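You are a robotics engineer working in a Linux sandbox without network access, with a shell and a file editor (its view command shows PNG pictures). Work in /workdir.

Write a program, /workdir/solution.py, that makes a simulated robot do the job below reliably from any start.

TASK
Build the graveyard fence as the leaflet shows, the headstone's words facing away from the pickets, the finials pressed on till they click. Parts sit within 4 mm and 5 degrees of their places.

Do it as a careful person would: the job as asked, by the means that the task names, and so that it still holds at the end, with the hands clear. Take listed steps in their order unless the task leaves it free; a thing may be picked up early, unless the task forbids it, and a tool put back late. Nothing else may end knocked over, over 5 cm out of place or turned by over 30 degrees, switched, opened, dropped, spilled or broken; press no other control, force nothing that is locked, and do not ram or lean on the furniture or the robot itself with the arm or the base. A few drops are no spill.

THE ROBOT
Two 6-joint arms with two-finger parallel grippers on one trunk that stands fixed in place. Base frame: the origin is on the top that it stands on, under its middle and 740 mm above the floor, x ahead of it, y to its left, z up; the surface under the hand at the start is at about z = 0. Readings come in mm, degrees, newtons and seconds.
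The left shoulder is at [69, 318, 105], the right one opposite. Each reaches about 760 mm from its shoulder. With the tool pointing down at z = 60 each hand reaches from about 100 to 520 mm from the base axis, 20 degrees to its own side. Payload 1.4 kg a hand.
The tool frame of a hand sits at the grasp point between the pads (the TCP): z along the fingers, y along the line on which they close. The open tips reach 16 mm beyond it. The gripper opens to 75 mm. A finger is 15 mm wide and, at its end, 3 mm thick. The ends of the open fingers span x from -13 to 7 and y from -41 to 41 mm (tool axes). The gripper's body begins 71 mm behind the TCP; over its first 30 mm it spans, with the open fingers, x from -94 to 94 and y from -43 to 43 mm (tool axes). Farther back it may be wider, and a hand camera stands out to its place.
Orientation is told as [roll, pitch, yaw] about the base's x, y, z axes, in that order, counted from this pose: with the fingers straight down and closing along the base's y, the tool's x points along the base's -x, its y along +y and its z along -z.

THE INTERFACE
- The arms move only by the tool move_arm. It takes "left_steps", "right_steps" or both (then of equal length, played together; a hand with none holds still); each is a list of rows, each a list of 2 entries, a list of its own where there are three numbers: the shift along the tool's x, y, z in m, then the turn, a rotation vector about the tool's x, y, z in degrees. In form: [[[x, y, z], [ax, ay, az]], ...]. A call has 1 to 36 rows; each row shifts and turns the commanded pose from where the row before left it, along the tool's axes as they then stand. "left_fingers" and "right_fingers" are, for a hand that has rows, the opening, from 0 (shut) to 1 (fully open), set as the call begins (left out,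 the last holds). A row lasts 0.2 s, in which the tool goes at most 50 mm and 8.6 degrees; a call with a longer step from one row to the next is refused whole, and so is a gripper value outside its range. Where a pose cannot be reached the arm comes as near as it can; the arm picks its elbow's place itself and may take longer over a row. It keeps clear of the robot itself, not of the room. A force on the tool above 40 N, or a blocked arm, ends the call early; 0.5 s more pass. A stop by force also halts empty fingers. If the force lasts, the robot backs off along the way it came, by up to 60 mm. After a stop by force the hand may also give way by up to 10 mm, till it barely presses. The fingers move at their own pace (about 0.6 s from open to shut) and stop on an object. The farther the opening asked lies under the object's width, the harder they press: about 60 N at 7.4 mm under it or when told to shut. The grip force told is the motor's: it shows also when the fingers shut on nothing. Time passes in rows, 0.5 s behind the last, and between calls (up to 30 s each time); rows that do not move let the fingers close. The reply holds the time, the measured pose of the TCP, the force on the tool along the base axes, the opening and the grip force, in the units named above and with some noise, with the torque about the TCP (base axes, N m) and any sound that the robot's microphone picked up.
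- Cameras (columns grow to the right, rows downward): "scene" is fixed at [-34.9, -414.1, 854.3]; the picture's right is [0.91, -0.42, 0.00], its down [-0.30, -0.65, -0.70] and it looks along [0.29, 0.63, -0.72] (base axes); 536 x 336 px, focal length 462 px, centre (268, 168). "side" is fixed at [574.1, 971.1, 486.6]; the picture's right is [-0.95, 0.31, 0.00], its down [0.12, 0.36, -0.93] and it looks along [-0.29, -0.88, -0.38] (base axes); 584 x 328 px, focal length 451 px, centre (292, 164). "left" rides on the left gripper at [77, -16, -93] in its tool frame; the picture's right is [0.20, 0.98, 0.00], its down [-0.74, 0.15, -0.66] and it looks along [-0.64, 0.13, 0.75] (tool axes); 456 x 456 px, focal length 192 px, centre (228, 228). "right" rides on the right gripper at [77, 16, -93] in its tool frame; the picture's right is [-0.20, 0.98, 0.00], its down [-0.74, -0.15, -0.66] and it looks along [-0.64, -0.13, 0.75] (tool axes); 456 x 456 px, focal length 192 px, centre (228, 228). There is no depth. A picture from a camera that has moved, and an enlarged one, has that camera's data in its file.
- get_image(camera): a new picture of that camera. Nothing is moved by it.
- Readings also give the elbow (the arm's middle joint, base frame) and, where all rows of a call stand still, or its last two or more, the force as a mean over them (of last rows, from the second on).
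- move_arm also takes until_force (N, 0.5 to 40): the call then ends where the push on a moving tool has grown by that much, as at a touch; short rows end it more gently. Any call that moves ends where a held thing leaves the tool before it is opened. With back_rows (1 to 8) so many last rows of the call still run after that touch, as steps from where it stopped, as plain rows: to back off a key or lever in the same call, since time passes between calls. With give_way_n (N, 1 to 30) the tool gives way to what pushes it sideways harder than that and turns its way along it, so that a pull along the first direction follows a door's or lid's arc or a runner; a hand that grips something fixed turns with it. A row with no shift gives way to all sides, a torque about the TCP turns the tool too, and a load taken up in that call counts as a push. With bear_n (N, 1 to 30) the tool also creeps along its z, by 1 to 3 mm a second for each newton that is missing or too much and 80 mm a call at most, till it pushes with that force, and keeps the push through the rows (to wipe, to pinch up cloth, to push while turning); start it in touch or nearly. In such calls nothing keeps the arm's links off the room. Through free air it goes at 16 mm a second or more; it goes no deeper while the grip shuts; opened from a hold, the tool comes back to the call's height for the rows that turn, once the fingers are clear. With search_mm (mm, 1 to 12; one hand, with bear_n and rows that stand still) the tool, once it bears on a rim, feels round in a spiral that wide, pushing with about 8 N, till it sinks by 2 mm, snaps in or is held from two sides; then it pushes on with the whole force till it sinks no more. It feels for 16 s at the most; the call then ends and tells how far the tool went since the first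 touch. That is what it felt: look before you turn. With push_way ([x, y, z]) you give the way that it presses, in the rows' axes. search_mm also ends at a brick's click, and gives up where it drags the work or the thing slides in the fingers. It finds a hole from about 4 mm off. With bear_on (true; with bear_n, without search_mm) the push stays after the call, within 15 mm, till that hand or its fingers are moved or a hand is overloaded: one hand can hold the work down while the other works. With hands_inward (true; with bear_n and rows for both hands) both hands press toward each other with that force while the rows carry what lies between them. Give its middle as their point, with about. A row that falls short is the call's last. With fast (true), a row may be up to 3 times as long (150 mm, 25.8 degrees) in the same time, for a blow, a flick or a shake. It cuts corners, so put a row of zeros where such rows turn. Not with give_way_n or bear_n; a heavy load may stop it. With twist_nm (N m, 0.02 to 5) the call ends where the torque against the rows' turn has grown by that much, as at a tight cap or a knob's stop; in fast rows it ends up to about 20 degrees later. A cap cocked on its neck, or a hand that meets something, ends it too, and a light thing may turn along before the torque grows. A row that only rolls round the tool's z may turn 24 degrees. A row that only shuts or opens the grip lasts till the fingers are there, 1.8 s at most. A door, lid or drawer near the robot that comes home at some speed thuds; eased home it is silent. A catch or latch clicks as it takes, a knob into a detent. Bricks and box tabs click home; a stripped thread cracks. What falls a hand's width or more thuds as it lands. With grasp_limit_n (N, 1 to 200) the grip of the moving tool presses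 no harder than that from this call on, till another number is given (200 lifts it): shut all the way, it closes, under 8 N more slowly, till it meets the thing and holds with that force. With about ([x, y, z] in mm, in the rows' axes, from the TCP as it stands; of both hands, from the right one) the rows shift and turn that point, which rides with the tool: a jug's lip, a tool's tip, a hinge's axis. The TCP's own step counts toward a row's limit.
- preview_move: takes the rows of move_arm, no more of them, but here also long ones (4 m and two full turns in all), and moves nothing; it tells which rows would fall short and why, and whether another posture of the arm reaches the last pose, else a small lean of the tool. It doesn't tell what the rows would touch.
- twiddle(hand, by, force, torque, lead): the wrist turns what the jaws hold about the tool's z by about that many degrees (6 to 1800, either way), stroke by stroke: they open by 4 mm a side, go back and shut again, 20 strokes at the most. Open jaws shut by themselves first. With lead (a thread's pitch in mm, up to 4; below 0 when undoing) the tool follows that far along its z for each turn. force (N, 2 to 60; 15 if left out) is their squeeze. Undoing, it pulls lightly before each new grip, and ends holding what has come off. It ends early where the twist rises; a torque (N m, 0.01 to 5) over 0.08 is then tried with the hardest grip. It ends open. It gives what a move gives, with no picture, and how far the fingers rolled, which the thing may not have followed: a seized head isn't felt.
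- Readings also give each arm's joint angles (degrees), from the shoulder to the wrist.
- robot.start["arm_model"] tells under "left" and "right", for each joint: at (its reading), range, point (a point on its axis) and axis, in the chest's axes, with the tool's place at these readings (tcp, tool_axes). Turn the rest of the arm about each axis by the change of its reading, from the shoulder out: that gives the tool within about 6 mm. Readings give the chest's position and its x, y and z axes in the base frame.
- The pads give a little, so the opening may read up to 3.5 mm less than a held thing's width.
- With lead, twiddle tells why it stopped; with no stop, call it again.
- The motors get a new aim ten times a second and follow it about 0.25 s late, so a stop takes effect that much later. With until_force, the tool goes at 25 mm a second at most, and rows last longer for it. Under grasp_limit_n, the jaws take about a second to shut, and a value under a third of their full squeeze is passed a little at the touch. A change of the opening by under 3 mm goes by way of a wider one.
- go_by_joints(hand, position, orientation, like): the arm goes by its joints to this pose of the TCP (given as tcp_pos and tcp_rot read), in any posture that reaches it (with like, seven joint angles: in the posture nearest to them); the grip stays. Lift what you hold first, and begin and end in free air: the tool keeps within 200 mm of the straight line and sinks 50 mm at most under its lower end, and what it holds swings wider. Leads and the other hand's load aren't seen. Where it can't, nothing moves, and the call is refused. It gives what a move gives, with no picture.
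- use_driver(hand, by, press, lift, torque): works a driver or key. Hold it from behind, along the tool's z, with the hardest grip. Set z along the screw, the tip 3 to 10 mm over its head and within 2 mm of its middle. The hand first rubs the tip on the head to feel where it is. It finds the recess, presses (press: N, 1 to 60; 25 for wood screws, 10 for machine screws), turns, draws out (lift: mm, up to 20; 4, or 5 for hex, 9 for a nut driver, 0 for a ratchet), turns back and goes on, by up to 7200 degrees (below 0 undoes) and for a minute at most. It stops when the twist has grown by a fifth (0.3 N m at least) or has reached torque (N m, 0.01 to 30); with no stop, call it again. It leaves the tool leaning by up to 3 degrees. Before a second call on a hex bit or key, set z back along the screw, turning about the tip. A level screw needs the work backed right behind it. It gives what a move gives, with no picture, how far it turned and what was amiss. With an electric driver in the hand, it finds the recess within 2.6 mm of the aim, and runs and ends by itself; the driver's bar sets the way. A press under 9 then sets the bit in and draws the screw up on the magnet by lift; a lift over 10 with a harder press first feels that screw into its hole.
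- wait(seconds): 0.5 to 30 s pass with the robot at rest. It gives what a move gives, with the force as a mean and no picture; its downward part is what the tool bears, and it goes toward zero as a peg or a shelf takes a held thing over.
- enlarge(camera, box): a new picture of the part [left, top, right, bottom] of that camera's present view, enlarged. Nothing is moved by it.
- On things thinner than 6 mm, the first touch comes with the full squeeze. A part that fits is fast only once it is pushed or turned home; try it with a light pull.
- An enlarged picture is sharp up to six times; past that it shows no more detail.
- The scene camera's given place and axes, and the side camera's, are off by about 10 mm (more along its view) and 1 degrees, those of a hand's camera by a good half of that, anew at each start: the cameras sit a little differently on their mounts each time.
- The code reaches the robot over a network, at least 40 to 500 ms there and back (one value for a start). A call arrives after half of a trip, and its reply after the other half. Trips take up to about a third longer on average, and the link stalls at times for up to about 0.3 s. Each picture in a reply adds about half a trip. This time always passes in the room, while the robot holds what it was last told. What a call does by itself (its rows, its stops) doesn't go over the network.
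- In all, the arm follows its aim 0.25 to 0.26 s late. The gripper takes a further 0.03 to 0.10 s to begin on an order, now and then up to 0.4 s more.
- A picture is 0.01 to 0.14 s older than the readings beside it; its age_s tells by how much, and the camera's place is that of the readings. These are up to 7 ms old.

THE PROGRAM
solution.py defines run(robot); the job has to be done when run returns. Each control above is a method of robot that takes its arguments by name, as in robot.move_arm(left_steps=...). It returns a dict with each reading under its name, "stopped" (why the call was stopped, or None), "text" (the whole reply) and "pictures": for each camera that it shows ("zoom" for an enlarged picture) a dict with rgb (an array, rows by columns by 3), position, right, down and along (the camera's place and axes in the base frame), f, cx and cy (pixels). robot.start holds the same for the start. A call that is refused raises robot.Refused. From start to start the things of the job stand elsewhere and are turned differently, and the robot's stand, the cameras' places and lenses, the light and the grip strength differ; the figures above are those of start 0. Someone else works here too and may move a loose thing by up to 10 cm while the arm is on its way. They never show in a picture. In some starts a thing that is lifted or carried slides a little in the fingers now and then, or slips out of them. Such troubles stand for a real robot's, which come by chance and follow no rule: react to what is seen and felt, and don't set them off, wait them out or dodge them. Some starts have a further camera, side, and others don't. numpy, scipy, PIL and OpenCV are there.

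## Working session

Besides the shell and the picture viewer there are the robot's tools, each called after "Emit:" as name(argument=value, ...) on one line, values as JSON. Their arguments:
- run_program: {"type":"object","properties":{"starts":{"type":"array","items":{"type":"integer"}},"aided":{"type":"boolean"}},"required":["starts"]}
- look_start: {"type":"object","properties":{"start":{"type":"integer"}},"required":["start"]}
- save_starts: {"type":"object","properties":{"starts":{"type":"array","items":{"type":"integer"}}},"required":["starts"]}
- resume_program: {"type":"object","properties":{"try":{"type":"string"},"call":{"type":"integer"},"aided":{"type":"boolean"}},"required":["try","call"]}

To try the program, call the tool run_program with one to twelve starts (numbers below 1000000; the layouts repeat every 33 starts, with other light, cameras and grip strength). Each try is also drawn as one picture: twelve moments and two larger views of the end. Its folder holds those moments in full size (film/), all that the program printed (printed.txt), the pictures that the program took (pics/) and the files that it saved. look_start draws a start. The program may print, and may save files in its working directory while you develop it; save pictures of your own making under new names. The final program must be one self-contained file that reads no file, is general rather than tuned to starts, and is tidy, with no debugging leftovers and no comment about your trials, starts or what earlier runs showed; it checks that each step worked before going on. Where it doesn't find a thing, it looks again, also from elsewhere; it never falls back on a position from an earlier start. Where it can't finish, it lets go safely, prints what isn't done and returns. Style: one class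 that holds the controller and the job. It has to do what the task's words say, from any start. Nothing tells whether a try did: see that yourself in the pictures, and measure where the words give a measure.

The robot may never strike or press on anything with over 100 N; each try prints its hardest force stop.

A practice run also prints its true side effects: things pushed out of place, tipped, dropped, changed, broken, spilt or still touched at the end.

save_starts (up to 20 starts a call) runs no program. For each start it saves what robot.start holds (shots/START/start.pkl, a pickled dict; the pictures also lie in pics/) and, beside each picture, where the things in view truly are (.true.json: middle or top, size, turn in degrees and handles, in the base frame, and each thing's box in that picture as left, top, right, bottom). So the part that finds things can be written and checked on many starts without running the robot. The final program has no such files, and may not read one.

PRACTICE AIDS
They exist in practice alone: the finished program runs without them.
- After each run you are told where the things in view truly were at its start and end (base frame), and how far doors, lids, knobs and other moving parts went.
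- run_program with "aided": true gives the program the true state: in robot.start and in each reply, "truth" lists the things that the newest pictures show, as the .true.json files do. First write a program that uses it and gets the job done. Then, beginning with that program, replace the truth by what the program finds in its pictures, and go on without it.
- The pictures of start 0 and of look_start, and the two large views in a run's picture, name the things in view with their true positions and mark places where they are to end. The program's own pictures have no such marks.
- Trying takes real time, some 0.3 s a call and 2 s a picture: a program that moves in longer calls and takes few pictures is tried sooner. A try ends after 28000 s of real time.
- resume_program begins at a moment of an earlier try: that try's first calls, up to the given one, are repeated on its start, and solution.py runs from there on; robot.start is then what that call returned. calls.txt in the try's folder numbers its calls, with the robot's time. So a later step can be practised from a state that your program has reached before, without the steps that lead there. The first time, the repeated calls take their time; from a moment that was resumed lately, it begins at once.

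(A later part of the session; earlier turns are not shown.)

View /workdir/v/overlay.png

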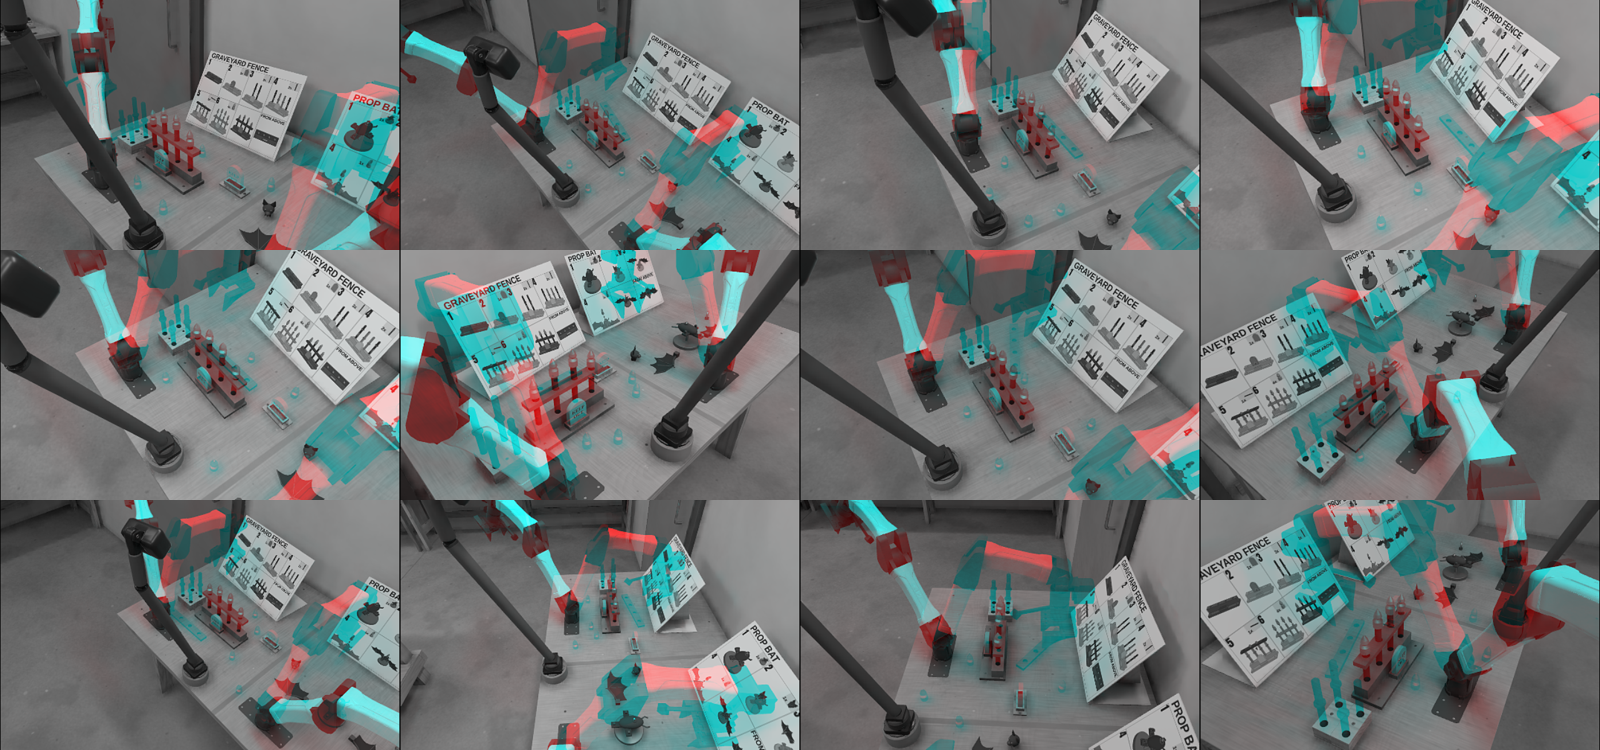

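View /workdir/runs/036_start606/film.png

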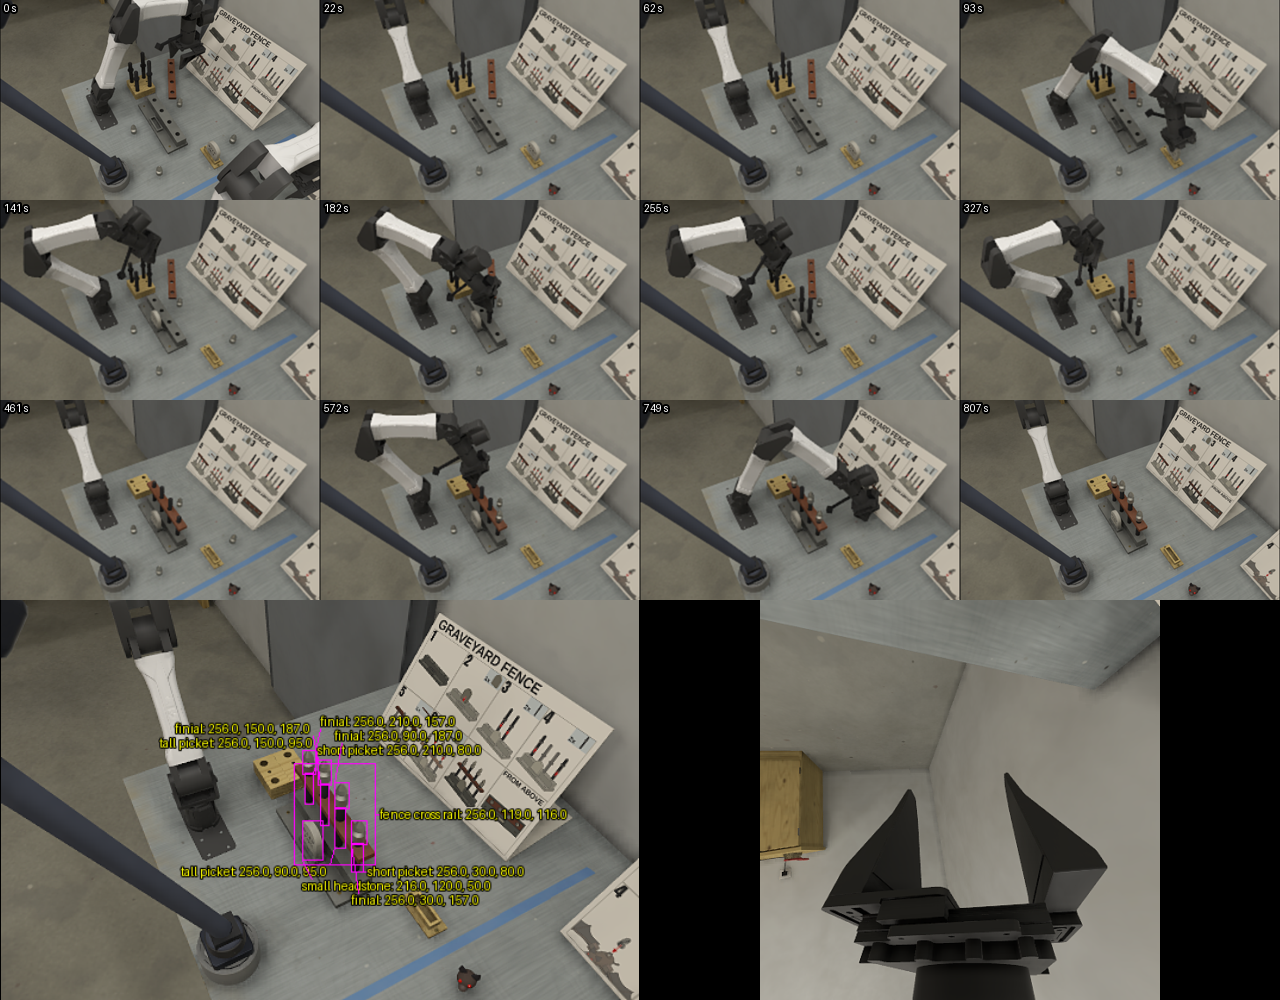

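Emit:
run_program(starts=[607,609,610,613,615,616,627,628,629,630,631])

```text
start 607: the program ran to its end; ended at 681 s after 445 calls; force stops 0; side effects: none; picture: runs/037_start607/film.png
truly, at the start (base frame, mm): short picket middle [222.0, 353.0, 74.0], turned -90.0 degrees; tall picket middle [278.0, 353.0, 89.0], turned -90.0 degrees; tall picket middle [278.0, 297.0, 89.0], turned -81.0 degrees; short picket middle [222.0, 297.0, 74.0], turned -90.0 degrees; fence cross rail middle [362.0, 266.0, 6.0], turned -91.0 degrees; small headstone middle [330.0, -85.0, 44.0], turned -90.0 degrees; finial middle [180.0, 250.0, 24.0], turned -43.0 degrees; finial middle [62.0, 52.0, 24.0], turned -112.0 degrees; finial middle [352.0, 97.0, 24.0], turned 25.0 degrees; finial middle [162.0, -99.0, 24.0], turned 68.0 degrees; bat head middle [312.0, -223.0, 25.0], turned -150.0 degrees; right bat wing middle [234.0, -277.0, 8.0], turned 180.0 degrees; bat body middle [257.0, -435.0, 42.0], turned 180.0 degrees; bat leaflet middle [614.0, -435.0, 133.0], turned -90.0 degrees; fence leaflet middle [576.0, 26.0, 133.0], turned -104.0 degrees
truly, at the end (base frame, mm): short picket middle [256.0, 210.0, 80.0], turned -164.0 degrees; tall picket middle [256.0, 150.0, 95.0], turned -149.0 degrees; tall picket middle [256.0, 90.0, 95.0], turned -138.0 degrees; short picket middle [256.0, 30.0, 80.0], turned -167.0 degrees; fence cross rail middle [257.0, 120.0, 116.0], turned -90.0 degrees; small headstone middle [216.0, 120.0, 50.0], turned -90.0 degrees; finial middle [256.0, 210.0, 157.0], turned -94.0 degrees; finial middle [256.0, 90.0, 187.0], turned -44.0 degrees; finial middle [256.0, 150.0, 187.0], turned 81.0 degrees; finial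 middle [256.0, 30.0, 157.0], turned 75.0 degrees; bat body middle [257.0, -435.0, 42.0], turned 180.0 degrees
The fence is built.

start 609: the program ran to its end; ended at 791 s after 471 calls; force stops 0; side effects: none; picture: runs/037_start609/film.png
truly, at the start (base frame, mm): short picket middle [222.0, 403.0, 74.0], turned -90.0 degrees; tall picket middle [278.0, 403.0, 89.0], turned -90.0 degrees; tall picket middle [278.0, 347.0, 89.0], turned -90.0 degrees; short picket middle [222.0, 347.0, 74.0], turned -90.0 degrees; fence cross rail middle [365.0, 260.0, 6.0], turned -99.0 degrees; small headstone middle [330.0, -35.0, 44.0], turned -90.0 degrees; finial middle [87.0, -13.0, 24.0], turned 166.0 degrees; finial middle [139.0, 13.0, 24.0], turned 175.0 degrees; finial middle [121.0, 161.0, 24.0], turned -153.0 degrees; finial middle [409.0, 79.0, 24.0], turned -104.0 degrees; bat head middle [312.0, -173.0, 25.0], turned -150.0 degrees; bat body middle [257.0, -385.0, 42.0], turned -180.0 degrees; right bat wing middle [234.0, -226.0, 8.0], turned 180.0 degrees; bat leaflet middle [614.0, -385.0, 133.0], turned -90.0 degrees; fence leaflet middle [569.0, 104.0, 133.0], turned -96.0 degrees
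truly, at the end (base frame, mm): short picket middle [256.0, 260.0, 80.0], turned -165.0 degrees; tall picket middle [256.0, 200.0, 95.0], turned -137.0 degrees; tall picket middle [256.0, 140.0, 95.0], turned -150.0 degrees; short picket middle [256.0, 80.0, 80.0], turned 176.0 degrees; fence cross rail middle [256.0, 169.0, 116.0], turned -90.0 degrees; small headstone middle [216.0, 170.0, 50.0], turned -90.0 degrees; finial middle [256.0, 260.0, 157.0], turned 136.0 degrees; finial middle [256.0, 80.0, 157.0], turned -169.0 degrees; finial middle [256.0, 140.0, 187.0], turned -158.0 degrees; finial middle [256.0, 200.0, 187.0], turned -87.0 degrees; bat body middle [257.0, -385.0, 42.0], turned -180.0 degrees
The fence is built.

start 610: the program ran to its end; ended at 644 s after 439 calls; force stops 0; side effects: none; picture: runs/037_start610/film.png
truly, at the start (base frame, mm): short picket middle [222.0, 453.0, 74.0], turned -90.0 degrees; tall picket middle [278.0, 453.0, 89.0], turned -90.0 degrees; tall picket middle [278.0, 397.0, 89.0], turned -90.0 degrees; short picket middle [222.0, 397.0, 74.0], turned -90.0 degrees; fence cross rail middle [407.0, 14.0, 6.0], turned 94.0 degrees; small headstone middle [330.0, 15.0, 44.0], turned -90.0 degrees; finial middle [380.0, 291.0, 24.0], turned -138.0 degrees; finial middle [174.0, 287.0, 24.0], turned 128.0 degrees; finial middle [146.0, 146.0, 24.0], turned 59.0 degrees; finial middle [221.0, 45.0, 24.0], turned 86.0 degrees; bat body middle [257.0, -335.0, 42.0], turned -180.0 degrees; bat head middle [312.0, -123.0, 25.0], turned -150.0 degrees; bat leaflet middle [614.0, -335.0, 133.0], turned -90.0 degrees
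truly, at the end (base frame, mm): short picket middle [256.0, 310.0, 80.0], turned -136.0 degrees; tall picket middle [256.0, 250.0, 95.0], turned -134.0 degrees; tall picket middle [256.0, 190.0, 95.0], turned -136.0 degrees; short picket middle [256.0, 130.0, 80.0], turned 180.0 degrees; fence cross rail middle [256.0, 220.0, 116.0], turned 89.0 degrees; small headstone middle [216.0, 220.0, 50.0], turned -89.0 degrees; finial middle [256.0, 250.0, 187.0], turned -107.0 degrees; finial middle [256.0, 190.0, 187.0], turned 82.0 degrees; finial middle [256.0, 310.0, 157.0], turned 76.0 degrees; finial middle [256.0, 130.0, 157.0], turned 118.0 degrees
The fence is built.

start 613: the program ran to its end; ended at 649 s after 470 calls; force stops 0; side effects: none; picture: runs/037_start613/film.png
truly, at the start (base frame, mm): short picket middle [222.0, 403.0, 74.0], turned -90.0 degrees; tall picket middle [278.0, 403.0, 89.0], turned -90.0 degrees; tall picket middle [278.0, 347.0, 89.0], turned -90.0 degrees; short picket middle [222.0, 347.0, 74.0], turned -90.0 degrees; fence cross rail middle [402.0, 129.0, 6.0], turned 128.0 degrees; small headstone middle [330.0, -35.0, 44.0], turned -90.0 degrees; finial middle [138.0, 181.0, 24.0], turned 18.0 degrees; finial middle [431.0, -8.0, 24.0], turned -118.0 degrees; finial middle [142.0, 122.0, 24.0], turned 115.0 degrees; finial middle [167.0, -64.0, 24.0], turned -171.0 degrees; bat head middle [312.0, -173.0, 25.0], turned -150.0 degrees; bat body middle [257.0, -385.0, 42.0], turned -180.0 degrees; right bat wing middle [234.0, -226.0, 8.0], turned 180.0 degrees; bat leaflet middle [614.0, -385.0, 133.0], turned -90.0 degrees
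truly, at the end (base frame, mm): short picket middle [256.0, 260.0, 80.0], turned -103.0 degrees; tall picket middle [256.0, 200.0, 95.0], turned -135.0 degrees; tall picket middle [256.0, 140.0, 95.0], turned -150.0 degrees; short picket middle [256.0, 80.0, 80.0], turned 178.0 degrees; fence cross rail middle [256.0, 170.0, 116.0], turned 90.0 degrees; small headstone middle [216.0, 170.0, 50.0], turned -89.0 degrees; finial middle [256.0, 200.0, 187.0], turned 119.0 degrees; finial middle [256.0, 260.0, 157.0], turned -88.0 degrees; finial middle [256.0, 140.0, 187.0], turned -168.0 degrees; finial middle [256.0, 80.0, 157.0], turned -155.0 degrees; bat body middle [257.0, -385.0, 42.0], turned -180.0 degrees
Setback: finial 0 is not where it was
The fence is built.

start 615: the program ran to its end; ended at 710 s after 482 calls; force stops 0; side effects: none; picture: runs/037_start615/film.png
truly, at the start (base frame, mm): short picket middle [222.0, 353.0, 74.0], turned -90.0 degrees; tall picket middle [278.0, 353.0, 89.0], turned -90.0 degrees; tall picket middle [278.0, 297.0, 89.0], turned -82.0 degrees; short picket middle [222.0, 297.0, 74.0], turned -90.0 degrees; fence cross rail middle [372.0, 311.0, 6.0], turned -91.0 degrees; small headstone middle [330.0, -85.0, 44.0], turned -90.0 degrees; finial middle [131.0, 140.0, 24.0], turned 65.0 degrees; finial middle [169.0, 19.0, 24.0], turned 98.0 degrees; finial middle [440.0, -12.0, 24.0], turned 128.0 degrees; finial middle [400.0, 151.0, 24.0], turned 96.0 degrees; bat head middle [312.0, -223.0, 25.0], turned -150.0 degrees; right bat wing middle [234.0, -277.0, 8.0], turned 180.0 degrees; bat body middle [257.0, -435.0, 42.0], turned 180.0 degrees; bat leaflet middle [614.0, -435.0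, 133.0], turned -90.0 degrees; fence leaflet middle [612.0, 73.0, 133.0], turned -94.0 degrees
truly, at the end (base frame, mm): short picket middle [256.0, 210.0, 80.0], turned -169.0 degrees; tall picket middle [256.0, 150.0, 95.0], turned -138.0 degrees; tall picket middle [256.0, 90.0, 95.0], turned -143.0 degrees; short picket middle [256.0, 30.0, 80.0], turned -166.0 degrees; fence cross rail middle [257.0, 119.0, 116.0], turned -90.0 degrees; small headstone middle [216.0, 120.0, 50.0], turned -90.0 degrees; finial middle [256.0, 90.0, 187.0], turned 132.0 degrees; finial middle [256.0, 30.0, 157.0], turned 64.0 degrees; finial middle [256.0, 210.0, 157.0], turned 142.0 degrees; finial middle [256.0, 150.0, 187.0], turned 106.0 degrees; bat body middle [257.0, -435.0, 42.0], turned 180.0 degrees
The fence is built.

start 616: the program ran to its end; ended at 709 s after 418 calls; force stops 0; side effects: none; picture: runs/037_start616/film.png
truly, at the start (base frame, mm): short picket middle [222.0, 403.0, 74.0], turned -90.0 degrees; tall picket middle [278.0, 403.0, 89.0], turned -90.0 degrees; tall picket middle [278.0, 347.0, 89.0], turned -90.0 degrees; short picket middle [222.0, 347.0, 74.0], turned -90.0 degrees; fence cross rail middle [383.0, 219.0, 6.0], turned 105.0 degrees; small headstone middle [330.0, -35.0, 44.0], turned -90.0 degrees; finial middle [147.0, -69.0, 24.0], turned 128.0 degrees; finial middle [479.0, -87.0, 24.0], turned -82.0 degrees; finial middle [375.0, 62.0, 24.0], turned 102.0 degrees; finial middle [136.0, 97.0, 24.0], turned -152.0 degrees; bat head middle [312.0, -173.0, 25.0], turned -150.0 degrees; bat body middle [257.0, -385.0, 42.0], turned -180.0 degrees; right bat wing middle [234.0, -226.0, 8.0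], turned 180.0 degrees; bat leaflet middle [614.0, -385.0, 133.0], turned -90.0 degrees
truly, at the end (base frame, mm): short picket middle [256.0, 260.0, 80.0], turned -103.0 degrees; tall picket middle [256.0, 200.0, 95.0], turned -135.0 degrees; tall picket middle [256.0, 140.0, 95.0], turned -151.0 degrees; short picket middle [256.0, 80.0, 80.0], turned 178.0 degrees; fence cross rail middle [256.0, 169.0, 116.0], turned 90.0 degrees; small headstone middle [216.0, 170.0, 50.0], turned -89.0 degrees; finial middle [256.0, 80.0, 157.0], turned 158.0 degrees; finial middle [256.0, 260.0, 157.0], turned -50.0 degrees; finial middle [256.0, 200.0, 187.0], turned 149.0 degrees; finial middle [256.0, 140.0, 187.0], turned -92.0 degrees; bat body middle [257.0, -385.0, 42.0], turned -180.0 degrees
The fence is built.

start 627: the program ran to its end; ended at 834 s after 484 calls; force stops 0; side effects: none; picture: runs/037_start627/film.png
truly, at the start (base frame, mm): short picket middle [222.0, 403.0, 74.0], turned -90.0 degrees; tall picket middle [278.0, 403.0, 89.0], turned -90.0 degrees; tall picket middle [278.0, 347.0, 89.0], turned -90.0 degrees; short picket middle [222.0, 347.0, 74.0], turned -90.0 degrees; fence cross rail middle [383.0, 285.0, 6.0], turned 59.0 degrees; small headstone middle [330.0, -35.0, 44.0], turned -90.0 degrees; finial middle [229.0, -25.0, 24.0], turned 98.0 degrees; finial middle [348.0, 100.0, 24.0], turned -2.0 degrees; finial middle [156.0, 230.0, 24.0], turned 46.0 degrees; finial middle [430.0, -66.0, 24.0], turned -124.0 degrees; bat head middle [312.0, -173.0, 25.0], turned -150.0 degrees; bat body middle [257.0, -385.0, 42.0], turned -180.0 degrees; right bat wing middle [234.0, -226.0, 8.0], turned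 180.0 degrees; bat leaflet middle [614.0, -385.0, 133.0], turned -90.0 degrees
truly, at the end (base frame, mm): short picket middle [256.0, 260.0, 80.0], turned -120.0 degrees; tall picket middle [256.0, 200.0, 95.0], turned -150.0 degrees; tall picket middle [256.0, 140.0, 95.0], turned -152.0 degrees; short picket middle [256.0, 80.0, 80.0], turned 180.0 degrees; fence cross rail middle [256.0, 169.0, 116.0], turned -90.0 degrees; small headstone middle [216.0, 170.0, 50.0], turned -89.0 degrees; finial middle [256.0, 80.0, 157.0], turned 101.0 degrees; finial middle [256.0, 200.0, 187.0], turned 60.0 degrees; finial middle [256.0, 140.0, 187.0], turned -14.0 degrees; finial middle [256.0, 260.0, 157.0], turned -110.0 degrees; bat body middle [257.0, -385.0, 42.0], turned -180.0 degrees
Setback: finial 2 has shifted in the hand
Setback: rail is not where it was
The fence is built.

start 628: the program ran to its end; ended at 742 s after 510 calls; force stops 0; side effects: none; picture: runs/037_start628/film.png
truly, at the start (base frame, mm): short picket middle [222.0, 453.0, 74.0], turned -90.0 degrees; tall picket middle [278.0, 453.0, 89.0], turned -90.0 degrees; tall picket middle [278.0, 397.0, 89.0], turned -90.0 degrees; short picket middle [222.0, 397.0, 74.0], turned -90.0 degrees; fence cross rail middle [400.0, 384.0, 6.0], turned -78.0 degrees; small headstone middle [330.0, 15.0, 44.0], turned -90.0 degrees; finial middle [209.0, 31.0, 24.0], turned 125.0 degrees; finial middle [84.0, 150.0, 24.0], turned -74.0 degrees; finial middle [147.0, 6.0, 24.0], turned 159.0 degrees; finial middle [344.0, 182.0, 24.0], turned 67.0 degrees; bat body middle [257.0, -335.0, 42.0], turned -180.0 degrees; bat leaflet middle [614.0, -335.0, 133.0], turned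 -90.0 degrees; bat head middle [312.0, -123.0, 25.0], turned -150.0 degrees; right bat wing middle [234.0, -176.0, 8.0], turned 180.0 degrees
truly, at the end (base frame, mm): short picket middle [256.0, 310.0, 80.0], turned -149.0 degrees; tall picket middle [256.0, 250.0, 95.0], turned -136.0 degrees; tall picket middle [256.0, 190.0, 95.0], turned -135.0 degrees; short picket middle [256.0, 130.0, 80.0], turned -162.0 degrees; fence cross rail middle [256.0, 219.0, 116.0], turned -90.0 degrees; small headstone middle [216.0, 220.0, 50.0], turned -90.0 degrees; finial middle [256.0, 130.0, 157.0], turned 149.0 degrees; finial middle [256.0, 190.0, 187.0], turned -65.0 degrees; finial middle [256.0, 310.0, 157.0], turned -129.0 degrees; finial middle [256.0, 250.0, 187.0], turned 141.0 degrees; bat body middle [257.0, -335.0, 42.0], turned -180.0 degrees
The fence is built.

start 629: the program ran to its end; ended at 686 s after 481 calls; force stops 0; side effects: none; picture: runs/037_start629/film.png
truly, at the start (base frame, mm): short picket middle [222.0, 353.0, 74.0], turned -90.0 degrees; tall picket middle [278.0, 353.0, 89.0], turned -90.0 degrees; tall picket middle [275.0, 293.0, 89.0], turned -81.0 degrees; short picket middle [222.0, 297.0, 74.0], turned -90.0 degrees; fence cross rail middle [377.0, 102.0, 6.0], turned -114.0 degrees; small headstone middle [330.0, -85.0, 44.0], turned -90.0 degrees; finial middle [410.0, -132.0, 24.0], turned -86.0 degrees; finial middle [159.0, 52.0, 24.0], turned -94.0 degrees; finial middle [150.0, 1.0, 24.0], turned -59.0 degrees; finial middle [419.0, -43.0, 24.0], turned 101.0 degrees; bat head middle [312.0, -223.0, 25.0], turned -150.0 degrees; fence leaflet middle [581.0, 237.0, 133.0], turned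 -96.0 degrees; right bat wing middle [234.0, -277.0, 8.0], turned 180.0 degrees; bat body middle [257.0, -435.0, 42.0], turned 180.0 degrees; bat leaflet middle [614.0, -435.0, 133.0], turned -90.0 degrees
truly, at the end (base frame, mm): short picket middle [256.0, 210.0, 80.0], turned -163.0 degrees; tall picket middle [256.0, 150.0, 95.0], turned -134.0 degrees; tall picket middle [256.0, 90.0, 95.0], turned -154.0 degrees; short picket middle [256.0, 30.0, 80.0], turned -121.0 degrees; fence cross rail middle [256.0, 119.0, 116.0], turned -90.0 degrees; small headstone middle [216.0, 120.0, 50.0], turned -89.0 degrees; finial middle [256.0, 210.0, 157.0], turned -58.0 degrees; finial middle [256.0, 150.0, 187.0], turned -99.0 degrees; finial middle [256.0, 30.0, 157.0], turned -28.0 degrees; finial middle [256.0, 90.0, 187.0], turned 98.0 degrees; bat body middle [257.0, -435.0, 42.0], turned 180.0 degrees; bat leaflet middle [614.0, -435.0, 133.0], turned -90.0 degrees
The fence is built.

start 630: the program ran to its end; ended at 1081 s after 561 calls; force stops 0; side effects: none; picture: runs/037_start630/film.png
truly, at the start (base frame, mm): short picket middle [222.0, 353.0, 74.0], turned -90.0 degrees; tall picket middle [278.0, 353.0, 89.0], turned -90.0 degrees; tall picket middle [278.0, 298.0, 89.0], turned -81.0 degrees; short picket middle [222.0, 297.0, 74.0], turned -90.0 degrees; fence cross rail middle [317.0, 134.0, 6.0], turned -90.0 degrees; small headstone middle [330.0, -85.0, 44.0], turned -90.0 degrees; finial middle [381.0, 77.0, 24.0], turned -90.0 degrees; finial middle [140.0, 28.0, 24.0], turned 91.0 degrees; finial middle [154.0, -92.0, 24.0], turned 55.0 degrees; finial middle [269.0, -152.0, 24.0], turned -82.0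 degrees; bat head middle [312.0, -223.0, 25.0], turned -150.0 degrees; fence leaflet middle [585.0, 236.0, 133.0], turned -103.0 degrees; right bat wing middle [234.0, -277.0, 8.0], turned 180.0 degrees; bat body middle [257.0, -435.0, 42.0], turned 180.0 degrees; bat leaflet middle [614.0, -435.0, 133.0], turned -90.0 degrees
truly, at the end (base frame, mm): short picket middle [256.0, 210.0, 80.0], turned -164.0 degrees; tall picket middle [256.0, 150.0, 95.0], turned -150.0 degrees; tall picket middle [256.0, 90.0, 95.0], turned -139.0 degrees; short picket middle [256.0, 30.0, 80.0], turned -121.0 degrees; fence cross rail middle [256.0, 119.0, 116.0], turned -90.0 degrees; small headstone middle [216.0, 120.0, 50.0], turned -89.0 degrees; finial middle [256.0, 150.0, 187.0], turned -58.0 degrees; finial middle [256.0, 210.0, 157.0], turned 134.0 degrees; finial middle [256.0, 90.0, 187.0], turned 82.0 degrees; finial middle [256.0, 30.0, 157.0], turned -67.0 degrees; bat body middle [257.0, -435.0, 42.0], turned 180.0 degrees
Setback: stopped in row 9 (left hand): the held thing left the tool; the commanded pose is now the measured one
The fence is built.

start 631: the program ran to its end; ended at 583 s after 432 calls; force stops 0; side effects: none; picture: runs/037_start631/film.png
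truly, at the start (base frame, mm): short picket middle [222.0, 453.0, 74.0], turned -90.0 degrees; tall picket middle [278.0, 453.0, 89.0], turned -90.0 degrees; tall picket middle [278.0, 397.0, 89.0], turned -90.0 degrees; short picket middle [222.0, 397.0, 74.0], turned -90.0 degrees; fence cross rail middle [365.0, 181.0, 6.0], turned 58.0 degrees; small headstone middle [330.0, 15.0, 44.0], turned -90.0 degrees; finial middle [136.0, 192.0, 24.0], turned -111.0 degrees; finial middle [384.0, -18.0, 24.0], turned -141.0 degrees; finial middle [143.0, 115.0, 24.0], turned -146.0 degrees; finial middle [113.0, 67.0, 24.0], turned -24.0 degrees; bat body middle [257.0, -335.0, 42.0], turned -180.0 degrees; bat leaflet middle [614.0, -335.0, 133.0], turned -90.0 degrees; bat head middle [312.0, -123.0, 25.0], turned -150.0 degrees; right bat wing middle [234.0, -176.0, 8.0], turned 180.0 degrees
truly, at the end (base frame, mm): short picket middle [256.0, 310.0, 80.0], turned -168.0 degrees; tall picket middle [256.0, 250.0, 95.0], turned -135.0 degrees; tall picket middle [256.0, 190.0, 95.0], turned -135.0 degrees; short picket middle [256.0, 130.0, 80.0], turned 177.0 degrees; fence cross rail middle [256.0, 219.0, 116.0], turned -90.0 degrees; small headstone middle [216.0, 220.0, 50.0], turned -90.0 degrees; finial middle [256.0, 190.0, 187.0], turned -142.0 degrees; finial middle [256.0, 130.0, 157.0], turned -168.0 degrees; finial middle [256.0, 250.0, 187.0], turned -131.0 degrees; finial middle [256.0, 310.0, 157.0], turned 53.0 degrees
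The fence is built.
```

Emit:
run_program(starts=[618,619,620,621,622,623,624,625,626,632])

```text
start 618: the program ran to its end; ended at 855 s after 523 calls; force stops 0; side effects: none; picture: runs/038_start618/film.png
truly, at the start (base frame, mm): short picket middle [222.0, 353.0, 74.0], turned -90.0 degrees; tall picket middle [278.0, 353.0, 89.0], turned -90.0 degrees; tall picket middle [278.0, 297.0, 89.0], turned -81.0 degrees; short picket middle [222.0, 297.0, 74.0], turned -90.0 degrees; fence cross rail middle [429.0, 122.0, 6.0], turned -106.0 degrees; small headstone middle [330.0, -85.0, 44.0], turned -90.0 degrees; finial middle [306.0, 147.0, 24.0], turned -95.0 degrees; finial middle [402.0, -149.0, 24.0], turned 30.0 degrees; finial middle [153.0, -23.0, 24.0], turned -179.0 degrees; finial middle [461.0, -46.0, 24.0], turned -12.0 degrees; bat head middle [312.0, -223.0, 25.0], turned -150.0 degrees; right bat wing middle [234.0, -277.0, 8.0], turned 180.0 degrees; bat body middle [257.0, -435.0, 42.0], turned 180.0 degrees; bat leaflet middle [614.0, -435.0, 133.0], turned -90.0 degrees; fence leaflet middle [612.0, 96.0, 133.0], turned -94.0 degrees
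truly, at the end (base frame, mm): short picket middle [256.0, 210.0, 80.0], turned -167.0 degrees; tall picket middle [256.0, 150.0, 95.0], turned -149.0 degrees; tall picket middle [256.0, 90.0, 95.0], turned -142.0 degrees; short picket middle [256.0, 30.0, 80.0], turned -165.0 degrees; fence cross rail middle [256.0, 120.0, 116.0], turned -90.0 degrees; small headstone middle [216.0, 120.0, 50.0], turned -89.0 degrees; finial middle [256.0, 150.0, 187.0], turned -90.0 degrees; finial middle [256.0, 90.0, 187.0], turned 45.0 degrees; finial middle [256.0, 30.0, 157.0], turned -170.0 degrees; finial middle [256.0, 210.0, 157.0], turned -31.0 degrees; bat body middle [257.0, -435.0, 42.0], turned 180.0 degrees
The fence is built.

start 619: the program ran to its end; ended at 609 s after 451 calls; force stops 0; side effects: none; picture: runs/038_start619/film.png
truly, at the start (base frame, mm): short picket middle [222.0, 353.0, 74.0], turned -90.0 degrees; tall picket middle [278.0, 353.0, 89.0], turned -90.0 degrees; tall picket middle [278.0, 297.0, 89.0], turned -81.0 degrees; short picket middle [222.0, 297.0, 74.0], turned -90.0 degrees; fence cross rail middle [326.0, 124.0, 6.0], turned -90.0 degrees; small headstone middle [330.0, -85.0, 44.0], turned -90.0 degrees; finial middle [385.0, 255.0, 24.0], turned 9.0 degrees; finial middle [180.0, -67.0, 24.0], turned -120.0 degrees; finial middle [57.0, 75.0, 24.0], turned 102.0 degrees; finial middle [157.0, 63.0, 24.0], turned -51.0 degrees; bat head middle [312.0, -223.0, 25.0], turned -150.0 degrees; right bat wing middle [234.0, -277.0, 8.0], turned 180.0 degrees; fence leaflet middle [579.0, 180.0, 133.0], turned -85.0 degrees; bat body middle [257.0, -435.0, 42.0], turned 180.0 degrees; bat leaflet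 middle [614.0, -435.0, 133.0], turned -90.0 degrees
truly, at the end (base frame, mm): short picket middle [256.0, 210.0, 80.0], turned -168.0 degrees; tall picket middle [256.0, 150.0, 95.0], turned -154.0 degrees; tall picket middle [256.0, 90.0, 95.0], turned -143.0 degrees; short picket middle [256.0, 30.0, 80.0], turned -169.0 degrees; fence cross rail middle [256.0, 119.0, 116.0], turned -91.0 degrees; small headstone middle [216.0, 120.0, 50.0], turned -89.0 degrees; finial middle [256.0, 150.0, 187.0], turned 7.0 degrees; finial middle [256.0, 30.0, 157.0], turned -122.0 degrees; finial middle [256.0, 90.0, 187.0], turned 174.0 degrees; finial middle [256.0, 210.0, 157.0], turned -39.0 degrees; bat body middle [257.0, -435.0, 42.0], turned 180.0 degrees; bat leaflet middle [614.0, -435.0, 133.0], turned -90.0 degrees
Setback: rail is not where it was
The fence is built.

start 620: the program ran to its end; ended at 697 s after 460 calls; force stops 0; side effects: none; picture: runs/038_start620/film.png
truly, at the start (base frame, mm): short picket middle [222.0, 353.0, 74.0], turned -90.0 degrees; tall picket middle [278.0, 353.0, 89.0], turned -90.0 degrees; tall picket middle [278.0, 297.0, 89.0], turned -81.0 degrees; short picket middle [222.0, 297.0, 74.0], turned -90.0 degrees; fence cross rail middle [377.0, 102.0, 6.0], turned -47.0 degrees; small headstone middle [330.0, -85.0, 44.0], turned -90.0 degrees; finial middle [482.0, -96.0, 24.0], turned -170.0 degrees; finial middle [370.0, -157.0, 24.0], turned 168.0 degrees; finial middle [62.0, -96.0, 24.0], turned 0.0 degrees; finial middle [165.0, 98.0, 24.0], turned -16.0 degrees; bat head middle [312.0, -223.0, 25.0], turned -150.0 degrees; fence leaflet middle [592.0, 206.0, 133.0], turned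 -91.0 degrees; right bat wing middle [234.0, -277.0, 8.0], turned 180.0 degrees; bat body middle [257.0, -435.0, 42.0], turned 180.0 degrees; bat leaflet middle [614.0, -435.0, 133.0], turned -90.0 degrees
truly, at the end (base frame, mm): short picket middle [256.0, 210.0, 80.0], turned -166.0 degrees; tall picket middle [256.0, 150.0, 95.0], turned -148.0 degrees; tall picket middle [256.0, 90.0, 95.0], turned -139.0 degrees; short picket middle [256.0, 30.0, 80.0], turned -165.0 degrees; fence cross rail middle [255.0, 120.0, 116.0], turned -90.0 degrees; small headstone middle [216.0, 120.0, 50.0], turned -90.0 degrees; finial middle [256.0, 90.0, 187.0], turned 178.0 degrees; finial middle [256.0, 210.0, 157.0], turned -161.0 degrees; finial middle [256.0, 30.0, 157.0], turned 106.0 degrees; finial middle [256.0, 150.0, 187.0], turned -28.0 degrees; bat body middle [257.0, -435.0, 42.0], turned 180.0 degrees
The fence is built.

start 621: the program ran to its end; ended at 705 s after 474 calls; force stops 0; side effects: none; picture: runs/038_start621/film.png
truly, at the start (base frame, mm): short picket middle [222.0, 453.0, 74.0], turned -90.0 degrees; tall picket middle [278.0, 453.0, 89.0], turned -90.0 degrees; tall picket middle [278.0, 397.0, 89.0], turned -90.0 degrees; short picket middle [222.0, 397.0, 74.0], turned -90.0 degrees; fence cross rail middle [353.0, 410.0, 6.0], turned -88.0 degrees; small headstone middle [330.0, 15.0, 44.0], turned -90.0 degrees; finial middle [156.0, 187.0, 24.0], turned 61.0 degrees; finial middle [123.0, 26.0, 24.0], turned -115.0 degrees; finial middle [326.0, 250.0, 24.0], turned 49.0 degrees; finial middle [394.0, -76.0, 24.0], turned 102.0 degrees; bat body middle [257.0, -335.0, 42.0], turned -180.0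 degrees; bat leaflet middle [614.0, -335.0, 133.0], turned -90.0 degrees; bat head middle [312.0, -123.0, 25.0], turned -150.0 degrees; right bat wing middle [234.0, -176.0, 8.0], turned 180.0 degrees
truly, at the end (base frame, mm): short picket middle [256.0, 310.0, 80.0], turned -147.0 degrees; tall picket middle [256.0, 250.0, 95.0], turned -136.0 degrees; tall picket middle [256.0, 190.0, 95.0], turned -136.0 degrees; short picket middle [256.0, 130.0, 80.0], turned 178.0 degrees; fence cross rail middle [256.0, 220.0, 116.0], turned 91.0 degrees; small headstone middle [216.0, 220.0, 50.0], turned -90.0 degrees; finial middle [256.0, 190.0, 187.0], turned 2.0 degrees; finial middle [256.0, 130.0, 157.0], turned -87.0 degrees; finial middle [256.0, 250.0, 187.0], turned 121.0 degrees; finial middle [256.0, 310.0, 157.0], turned 144.0 degrees
The fence is built.

start 622: the program ran to its end; ended at 814 s after 468 calls; force stops 0; side effects: none; picture: runs/038_start622/film.png
truly, at the start (base frame, mm): short picket middle [222.0, 353.0, 74.0], turned -90.0 degrees; tall picket middle [278.0, 353.0, 89.0], turned -90.0 degrees; tall picket middle [278.0, 298.0, 89.0], turned -80.0 degrees; short picket middle [222.0, 297.0, 74.0], turned -90.0 degrees; fence cross rail middle [412.0, 33.0, 6.0], turned -97.0 degrees; small headstone middle [330.0, -85.0, 44.0], turned -90.0 degrees; finial middle [128.0, 183.0, 24.0], turned -57.0 degrees; finial middle [80.0, 145.0, 24.0], turned -165.0 degrees; finial middle [175.0, 81.0, 24.0], turned 61.0 degrees; finial middle [189.0, -127.0, 24.0], turned 130.0 degrees; bat head middle [312.0, -223.0, 25.0], turned -150.0 degrees; right bat wing middle [234.0, -277.0, 8.0], turned 180.0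 degrees; bat body middle [257.0, -435.0, 42.0], turned 180.0 degrees; fence leaflet middle [578.0, 146.0, 133.0], turned -95.0 degrees; bat leaflet middle [614.0, -435.0, 133.0], turned -90.0 degrees
truly, at the end (base frame, mm): short picket middle [256.0, 210.0, 80.0], turned -92.0 degrees; tall picket middle [256.0, 150.0, 95.0], turned -133.0 degrees; tall picket middle [256.0, 90.0, 95.0], turned -139.0 degrees; short picket middle [256.0, 30.0, 80.0], turned -152.0 degrees; fence cross rail middle [255.0, 119.0, 116.0], turned -90.0 degrees; small headstone middle [216.0, 120.0, 50.0], turned -90.0 degrees; finial middle [256.0, 210.0, 157.0], turned -60.0 degrees; finial middle [256.0, 90.0, 187.0], turned 180.0 degrees; finial middle [256.0, 150.0, 187.0], turned 30.0 degrees; finial middle [256.0, 30.0, 157.0], turned 146.0 degrees
The fence is built.

start 623: the program crashed; ended at 636 s after 349 calls; force stops 0; side effects: none; picture: runs/038_start623/film.png
truly, at the start (base frame, mm): short picket middle [222.0, 453.0, 74.0], turned -90.0 degrees; tall picket middle [278.0, 453.0, 89.0], turned -90.0 degrees; tall picket middle [278.0, 397.0, 89.0], turned -90.0 degrees; short picket middle [222.0, 397.0, 74.0], turned -90.0 degrees; fence cross rail middle [325.0, 237.0, 6.0], turned -88.0 degrees; small headstone middle [330.0, 15.0, 44.0], turned -90.0 degrees; finial middle [413.0, 66.0, 24.0], turned -175.0 degrees; finial middle [401.0, 298.0, 24.0], turned 28.0 degrees; finial middle [146.0, 170.0, 24.0], turned -136.0 degrees; finial middle [168.0, 72.0, 24.0], turned 92.0 degrees; bat body middle [257.0, -335.0, 42.0], turned -180.0 degrees; bat leaflet middle [614.0, -335.0, 133.0], turned -90.0 degrees; bat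 head middle [312.0, -123.0, 25.0], turned -150.0 degrees; right bat wing middle [234.0, -176.0, 8.0], turned 180.0 degrees
truly, at the end (base frame, mm): short picket middle [256.0, 310.0, 80.0], turned -164.0 degrees; tall picket middle [256.0, 250.0, 95.0], turned -126.0 degrees; tall picket middle [256.0, 190.0, 95.0], turned -151.0 degrees; short picket middle [256.0, 130.0, 80.0], turned 151.0 degrees; fence cross rail middle [256.0, 221.0, 116.0], turned -90.0 degrees; small headstone middle [216.0, 220.0, 50.0], turned -90.0 degrees; finial middle [413.0, 66.0, 24.0], turned -175.0 degrees; finial middle [401.0, 298.0, 24.0], turned 28.0 degrees; finial middle [146.0, 170.0, 24.0], turned -136.0 degrees; finial middle [168.0, 72.0, 24.0], turned 92.0 degrees
in range(3)):
           ~~~^^^^^^^^^^^^^^^^^^^^^^^^^^^^^^^^^^^^^^^^
  File "solution.py", line 1994, in <genexpr>
    if not any(self.assemble(stage) for _ in range(3)):
               ~~~~~~~~~~~~~^^^^^^^
  File "solution.py", line 1980, in assemble
    self.insist(self.review)
    ~~~~~~~~~~~^^^^^^^^^^^^^
  File "solution.py", line 1876, in insist
    if step(*args):
       ~~~~^^^^^^^
  File "solution.py", line 1971, in review
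    self.inspect(fitted)
    ~~~~~~~~~~~~^^^^^^^^
  File "solution.py", line 1964, in inspect
    self.confirm(names, True)
    ~~~~~~~~~~~~^^^^^^^^^^^^^
  File "solution.py", line 1566, in confirm
    for name, (share, count) in self.look(around, names).items():
                                ~~~~~~~~~^^^^^^^^^^^^^^^
  File "solution.py", line 1504, in look
    pictures, held = [self.snap(self.side)], self.held
                      ~~~~~~~~~^^^^^^^^^^^
  File "solution.py", line 760, in snap
    return dict(develop(picture, camera), eye=self.eye(camera))
                                              ~~~~~~~~^^^^^^^^
  File "solution.py", line 698, in eye
    return self.frames(camera)[6] @ self.state[camera, "mount"]
           ~~~~~~~~~~~^^^^^^^^
  File "solution.py", line 670, in frames
    frames = self.state[side, "foot"] @ chain(side, joints + self.joint_error(side, joints)[0])
                                                             ~~~~~~~~~~~~~~~~^^^^^^^^^^^^^^
  File "solution.py", line 661, in joint_error
    frames = chain(side, joints)
  File "solution.py", line 285, in chain
    s, q = HAND[side], np.moveaxis(np.asarray(joints, float), -1, 0)
                       ~~~~~~~~~~~^^^^^^^^^^^^^^^^^^^^^^^^^^^^^^^^^^
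    source = normalize_axis_tuple(source, a.ndim, 'source')
    axis = tuple(normalize_axis_index(ax, ndim, argname) for ax in axis)
    axis = tuple(normalize_axis_index(ax, ndim, argname) for ax in axis)
                 ~~~~~~~~~~~~~~~~~~~~^^^^^^^^^^^^^^^^^^^
numpy.exceptions.AxisError: source: axis -1 is out of bounds for array of dimension 0

start 624: the program ran to its end; ended at 753 s after 474 calls; force stops 0; side effects: none; picture: runs/038_start624/film.png
truly, at the start (base frame, mm): short picket middle [222.0, 403.0, 74.0], turned -90.0 degrees; tall picket middle [278.0, 403.0, 89.0], turned -90.0 degrees; tall picket middle [282.0, 350.0, 89.0], turned -89.0 degrees; short picket middle [222.0, 347.0, 74.0], turned -90.0 degrees; fence cross rail middle [330.0, 170.0, 6.0], turned -90.0 degrees; small headstone middle [330.0, -35.0, 44.0], turned -90.0 degrees; finial middle [436.0, -4.0, 24.0], turned 87.0 degrees; finial middle [174.0, 10.0, 24.0], turned 131.0 degrees; finial middle [385.0, 195.0, 24.0], turned -165.0 degrees; finial middle [114.0, 33.0, 24.0], turned -113.0 degrees; bat head middle [312.0, -173.0, 25.0], turned -150.0 degrees; bat body middle [257.0, -385.0, 42.0], turned -180.0 degrees; right bat wing middle [234.0, -226.0, 8.0], turned 180.0 degrees; bat leaflet middle [614.0, -385.0, 133.0], turned -90.0 degrees
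truly, at the end (base frame, mm): short picket middle [256.0, 260.0, 80.0], turned -180.0 degrees; tall picket middle [256.0, 200.0, 95.0], turned -149.0 degrees; tall picket middle [256.0, 140.0, 95.0], turned -178.0 degrees; short picket middle [256.0, 80.0, 80.0], turned -180.0 degrees; fence cross rail middle [256.0, 169.0, 116.0], turned -90.0 degrees; small headstone middle [216.0, 170.0, 50.0], turned -90.0 degrees; finial middle [256.0, 140.0, 187.0], turned 90.0 degrees; finial middle [256.0, 260.0, 157.0], turned -175.0 degrees; finial middle [256.0, 200.0, 187.0], turned -122.0 degrees; finial middle [256.0, 80.0, 157.0], turned -97.0 degrees; bat body middle [257.0, -385.0, 42.0], turned -180.0 degrees
The fence is built.

start 625: the program ran to its end; ended at 821 s after 523 calls; force stops 0; side effects: none; picture: runs/038_start625/film.png
truly, at the start (base frame, mm): short picket middle [222.0, 453.0, 74.0], turned -90.0 degrees; tall picket middle [278.0, 453.0, 89.0], turned -90.0 degrees; tall picket middle [278.0, 397.0, 89.0], turned -90.0 degrees; short picket middle [222.0, 397.0, 74.0], turned -90.0 degrees; fence cross rail middle [339.0, 230.0, 6.0], turned -99.0 degrees; small headstone middle [330.0, 15.0, 44.0], turned -90.0 degrees; finial middle [423.0, 118.0, 24.0], turned 83.0 degrees; finial middle [427.0, -15.0, 24.0], turned 37.0 degrees; finial middle [24.0, 169.0, 24.0], turned 52.0 degrees; finial middle [90.0, 155.0, 24.0], turned -101.0 degrees; bat body middle [257.0, -335.0, 42.0], turned -180.0 degrees; bat leaflet middle [614.0, -335.0, 133.0], turned -90.0 degrees; bat head middle [312.0, -123.0, 25.0], turned -150.0 degrees; right bat wing middle [234.0, -176.0, 8.0], turned 180.0 degrees
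truly, at the end (base frame, mm): short picket middle [256.0, 310.0, 80.0], turned -146.0 degrees; tall picket middle [256.0, 250.0, 95.0], turned -131.0 degrees; tall picket middle [256.0, 190.0, 95.0], turned -130.0 degrees; short picket middle [256.0, 130.0, 80.0], turned -147.0 degrees; fence cross rail middle [257.0, 220.0, 116.0], turned 90.0 degrees; small headstone middle [216.0, 220.0, 50.0], turned -89.0 degrees; finial middle [256.0, 310.0, 157.0], turned 71.0 degrees; finial middle [256.0, 130.0, 157.0], turned 37.0 degrees; finial middle [256.0, 250.0, 187.0], turned 170.0 degrees; finial middle [256.0, 190.0, 187.0], turned -99.0 degrees
The fence is built.

start 626: the program ran to its end; ended at 674 s after 455 calls; force stops 0; side effects: none; picture: runs/038_start626/film.png
truly, at the start (base frame, mm): short picket middle [222.0, 353.0, 74.0], turned -90.0 degrees; tall picket middle [278.0, 353.0, 89.0], turned -90.0 degrees; tall picket middle [278.0, 298.0, 89.0], turned -81.0 degrees; short picket middle [222.0, 297.0, 74.0], turned -90.0 degrees; fence cross rail middle [382.0, 270.0, 6.0], turned 113.0 degrees; small headstone middle [330.0, -85.0, 44.0], turned -90.0 degrees; finial middle [78.0, 145.0, 24.0], turned 48.0 degrees; finial middle [139.0, 69.0, 24.0], turned 64.0 degrees; finial middle [174.0, -118.0, 24.0], turned 147.0 degrees; finial middle [413.0, -53.0, 24.0], turned -28.0 degrees; bat head middle [312.0, -223.0, 25.0], turned -150.0 degrees; right bat wing middle [234.0, -277.0, 8.0], turned 180.0 degrees; fence leaflet middle [608.0, 216.0, 133.0], turned -83.0 degrees; bat body middle [257.0, -435.0, 42.0], turned 180.0 degrees; bat leaflet middle [614.0, -435.0, 133.0], turned -90.0 degrees
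truly, at the end (base frame, mm): short picket middle [256.0, 210.0, 80.0], turned -167.0 degrees; tall picket middle [256.0, 150.0, 95.0], turned -151.0 degrees; tall picket middle [256.0, 90.0, 95.0], turned -141.0 degrees; short picket middle [256.0, 30.0, 80.0], turned -177.0 degrees; fence cross rail middle [257.0, 119.0, 116.0], turned 90.0 degrees; small headstone middle [216.0, 120.0, 50.0], turned -90.0 degrees; finial middle [256.0, 90.0, 187.0], turned 33.0 degrees; finial middle [256.0, 150.0, 187.0], turned 78.0 degrees; finial middle [256.0, 30.0, 157.0], turned 174.0 degrees; finial middle [256.0, 210.0, 157.0], turned -13.0 degrees; bat body middle [257.0, -435.0, 42.0], turned 180.0 degrees
The fence is built.

start 632: the program ran to its end; ended at 752 s after 514 calls; force stops 0; side effects: none; picture: runs/038_start632/film.png
truly, at the start (base frame, mm): short picket middle [222.0, 453.0, 74.0], turned -90.0 degrees; tall picket middle [278.0, 453.0, 89.0], turned -90.0 degrees; tall picket middle [278.0, 397.0, 89.0], turned -90.0 degrees; short picket middle [222.0, 397.0, 74.0], turned -90.0 degrees; fence cross rail middle [398.0, 358.0, 6.0], turned 96.0 degrees; small headstone middle [330.0, 15.0, 44.0], turned -90.0 degrees; finial middle [541.0, 64.0, 24.0], turned 0.0 degrees; finial middle [132.0, 43.0, 24.0], turned 30.0 degrees; finial middle [321.0, 260.0, 24.0], turned 99.0 degrees; finial middle [130.0, 187.0, 24.0], turned -141.0 degrees; bat body middle [257.0, -335.0, 42.0], turned -180.0 degrees; bat leaflet middle [614.0, -335.0, 133.0], turned -90.0 degrees; bat head middle [312.0, -123.0, 25.0], turned -150.0 degrees; right bat wing middle [234.0, -176.0, 8.0], turned 180.0 degrees
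truly, at the end (base frame, mm): short picket middle [256.0, 310.0, 80.0], turned -152.0 degrees; tall picket middle [256.0, 250.0, 95.0], turned -148.0 degrees; tall picket middle [256.0, 190.0, 95.0], turned -135.0 degrees; short picket middle [256.0, 130.0, 80.0], turned 179.0 degrees; fence cross rail middle [256.0, 220.0, 116.0], turned 89.0 degrees; small headstone middle [216.0, 220.0, 50.0], turned -90.0 degrees; finial middle [256.0, 250.0, 187.0], turned -43.0 degrees; finial middle [256.0, 130.0, 157.0], turned 59.0 degrees; finial middle [256.0, 190.0, 187.0], turned 174.0 degrees; finial middle [256.0, 310.0, 157.0], turned -145.0 degrees; bat body middle [257.0, -335.0, 42.0], turned -180.0 degrees
The fence is built.
```

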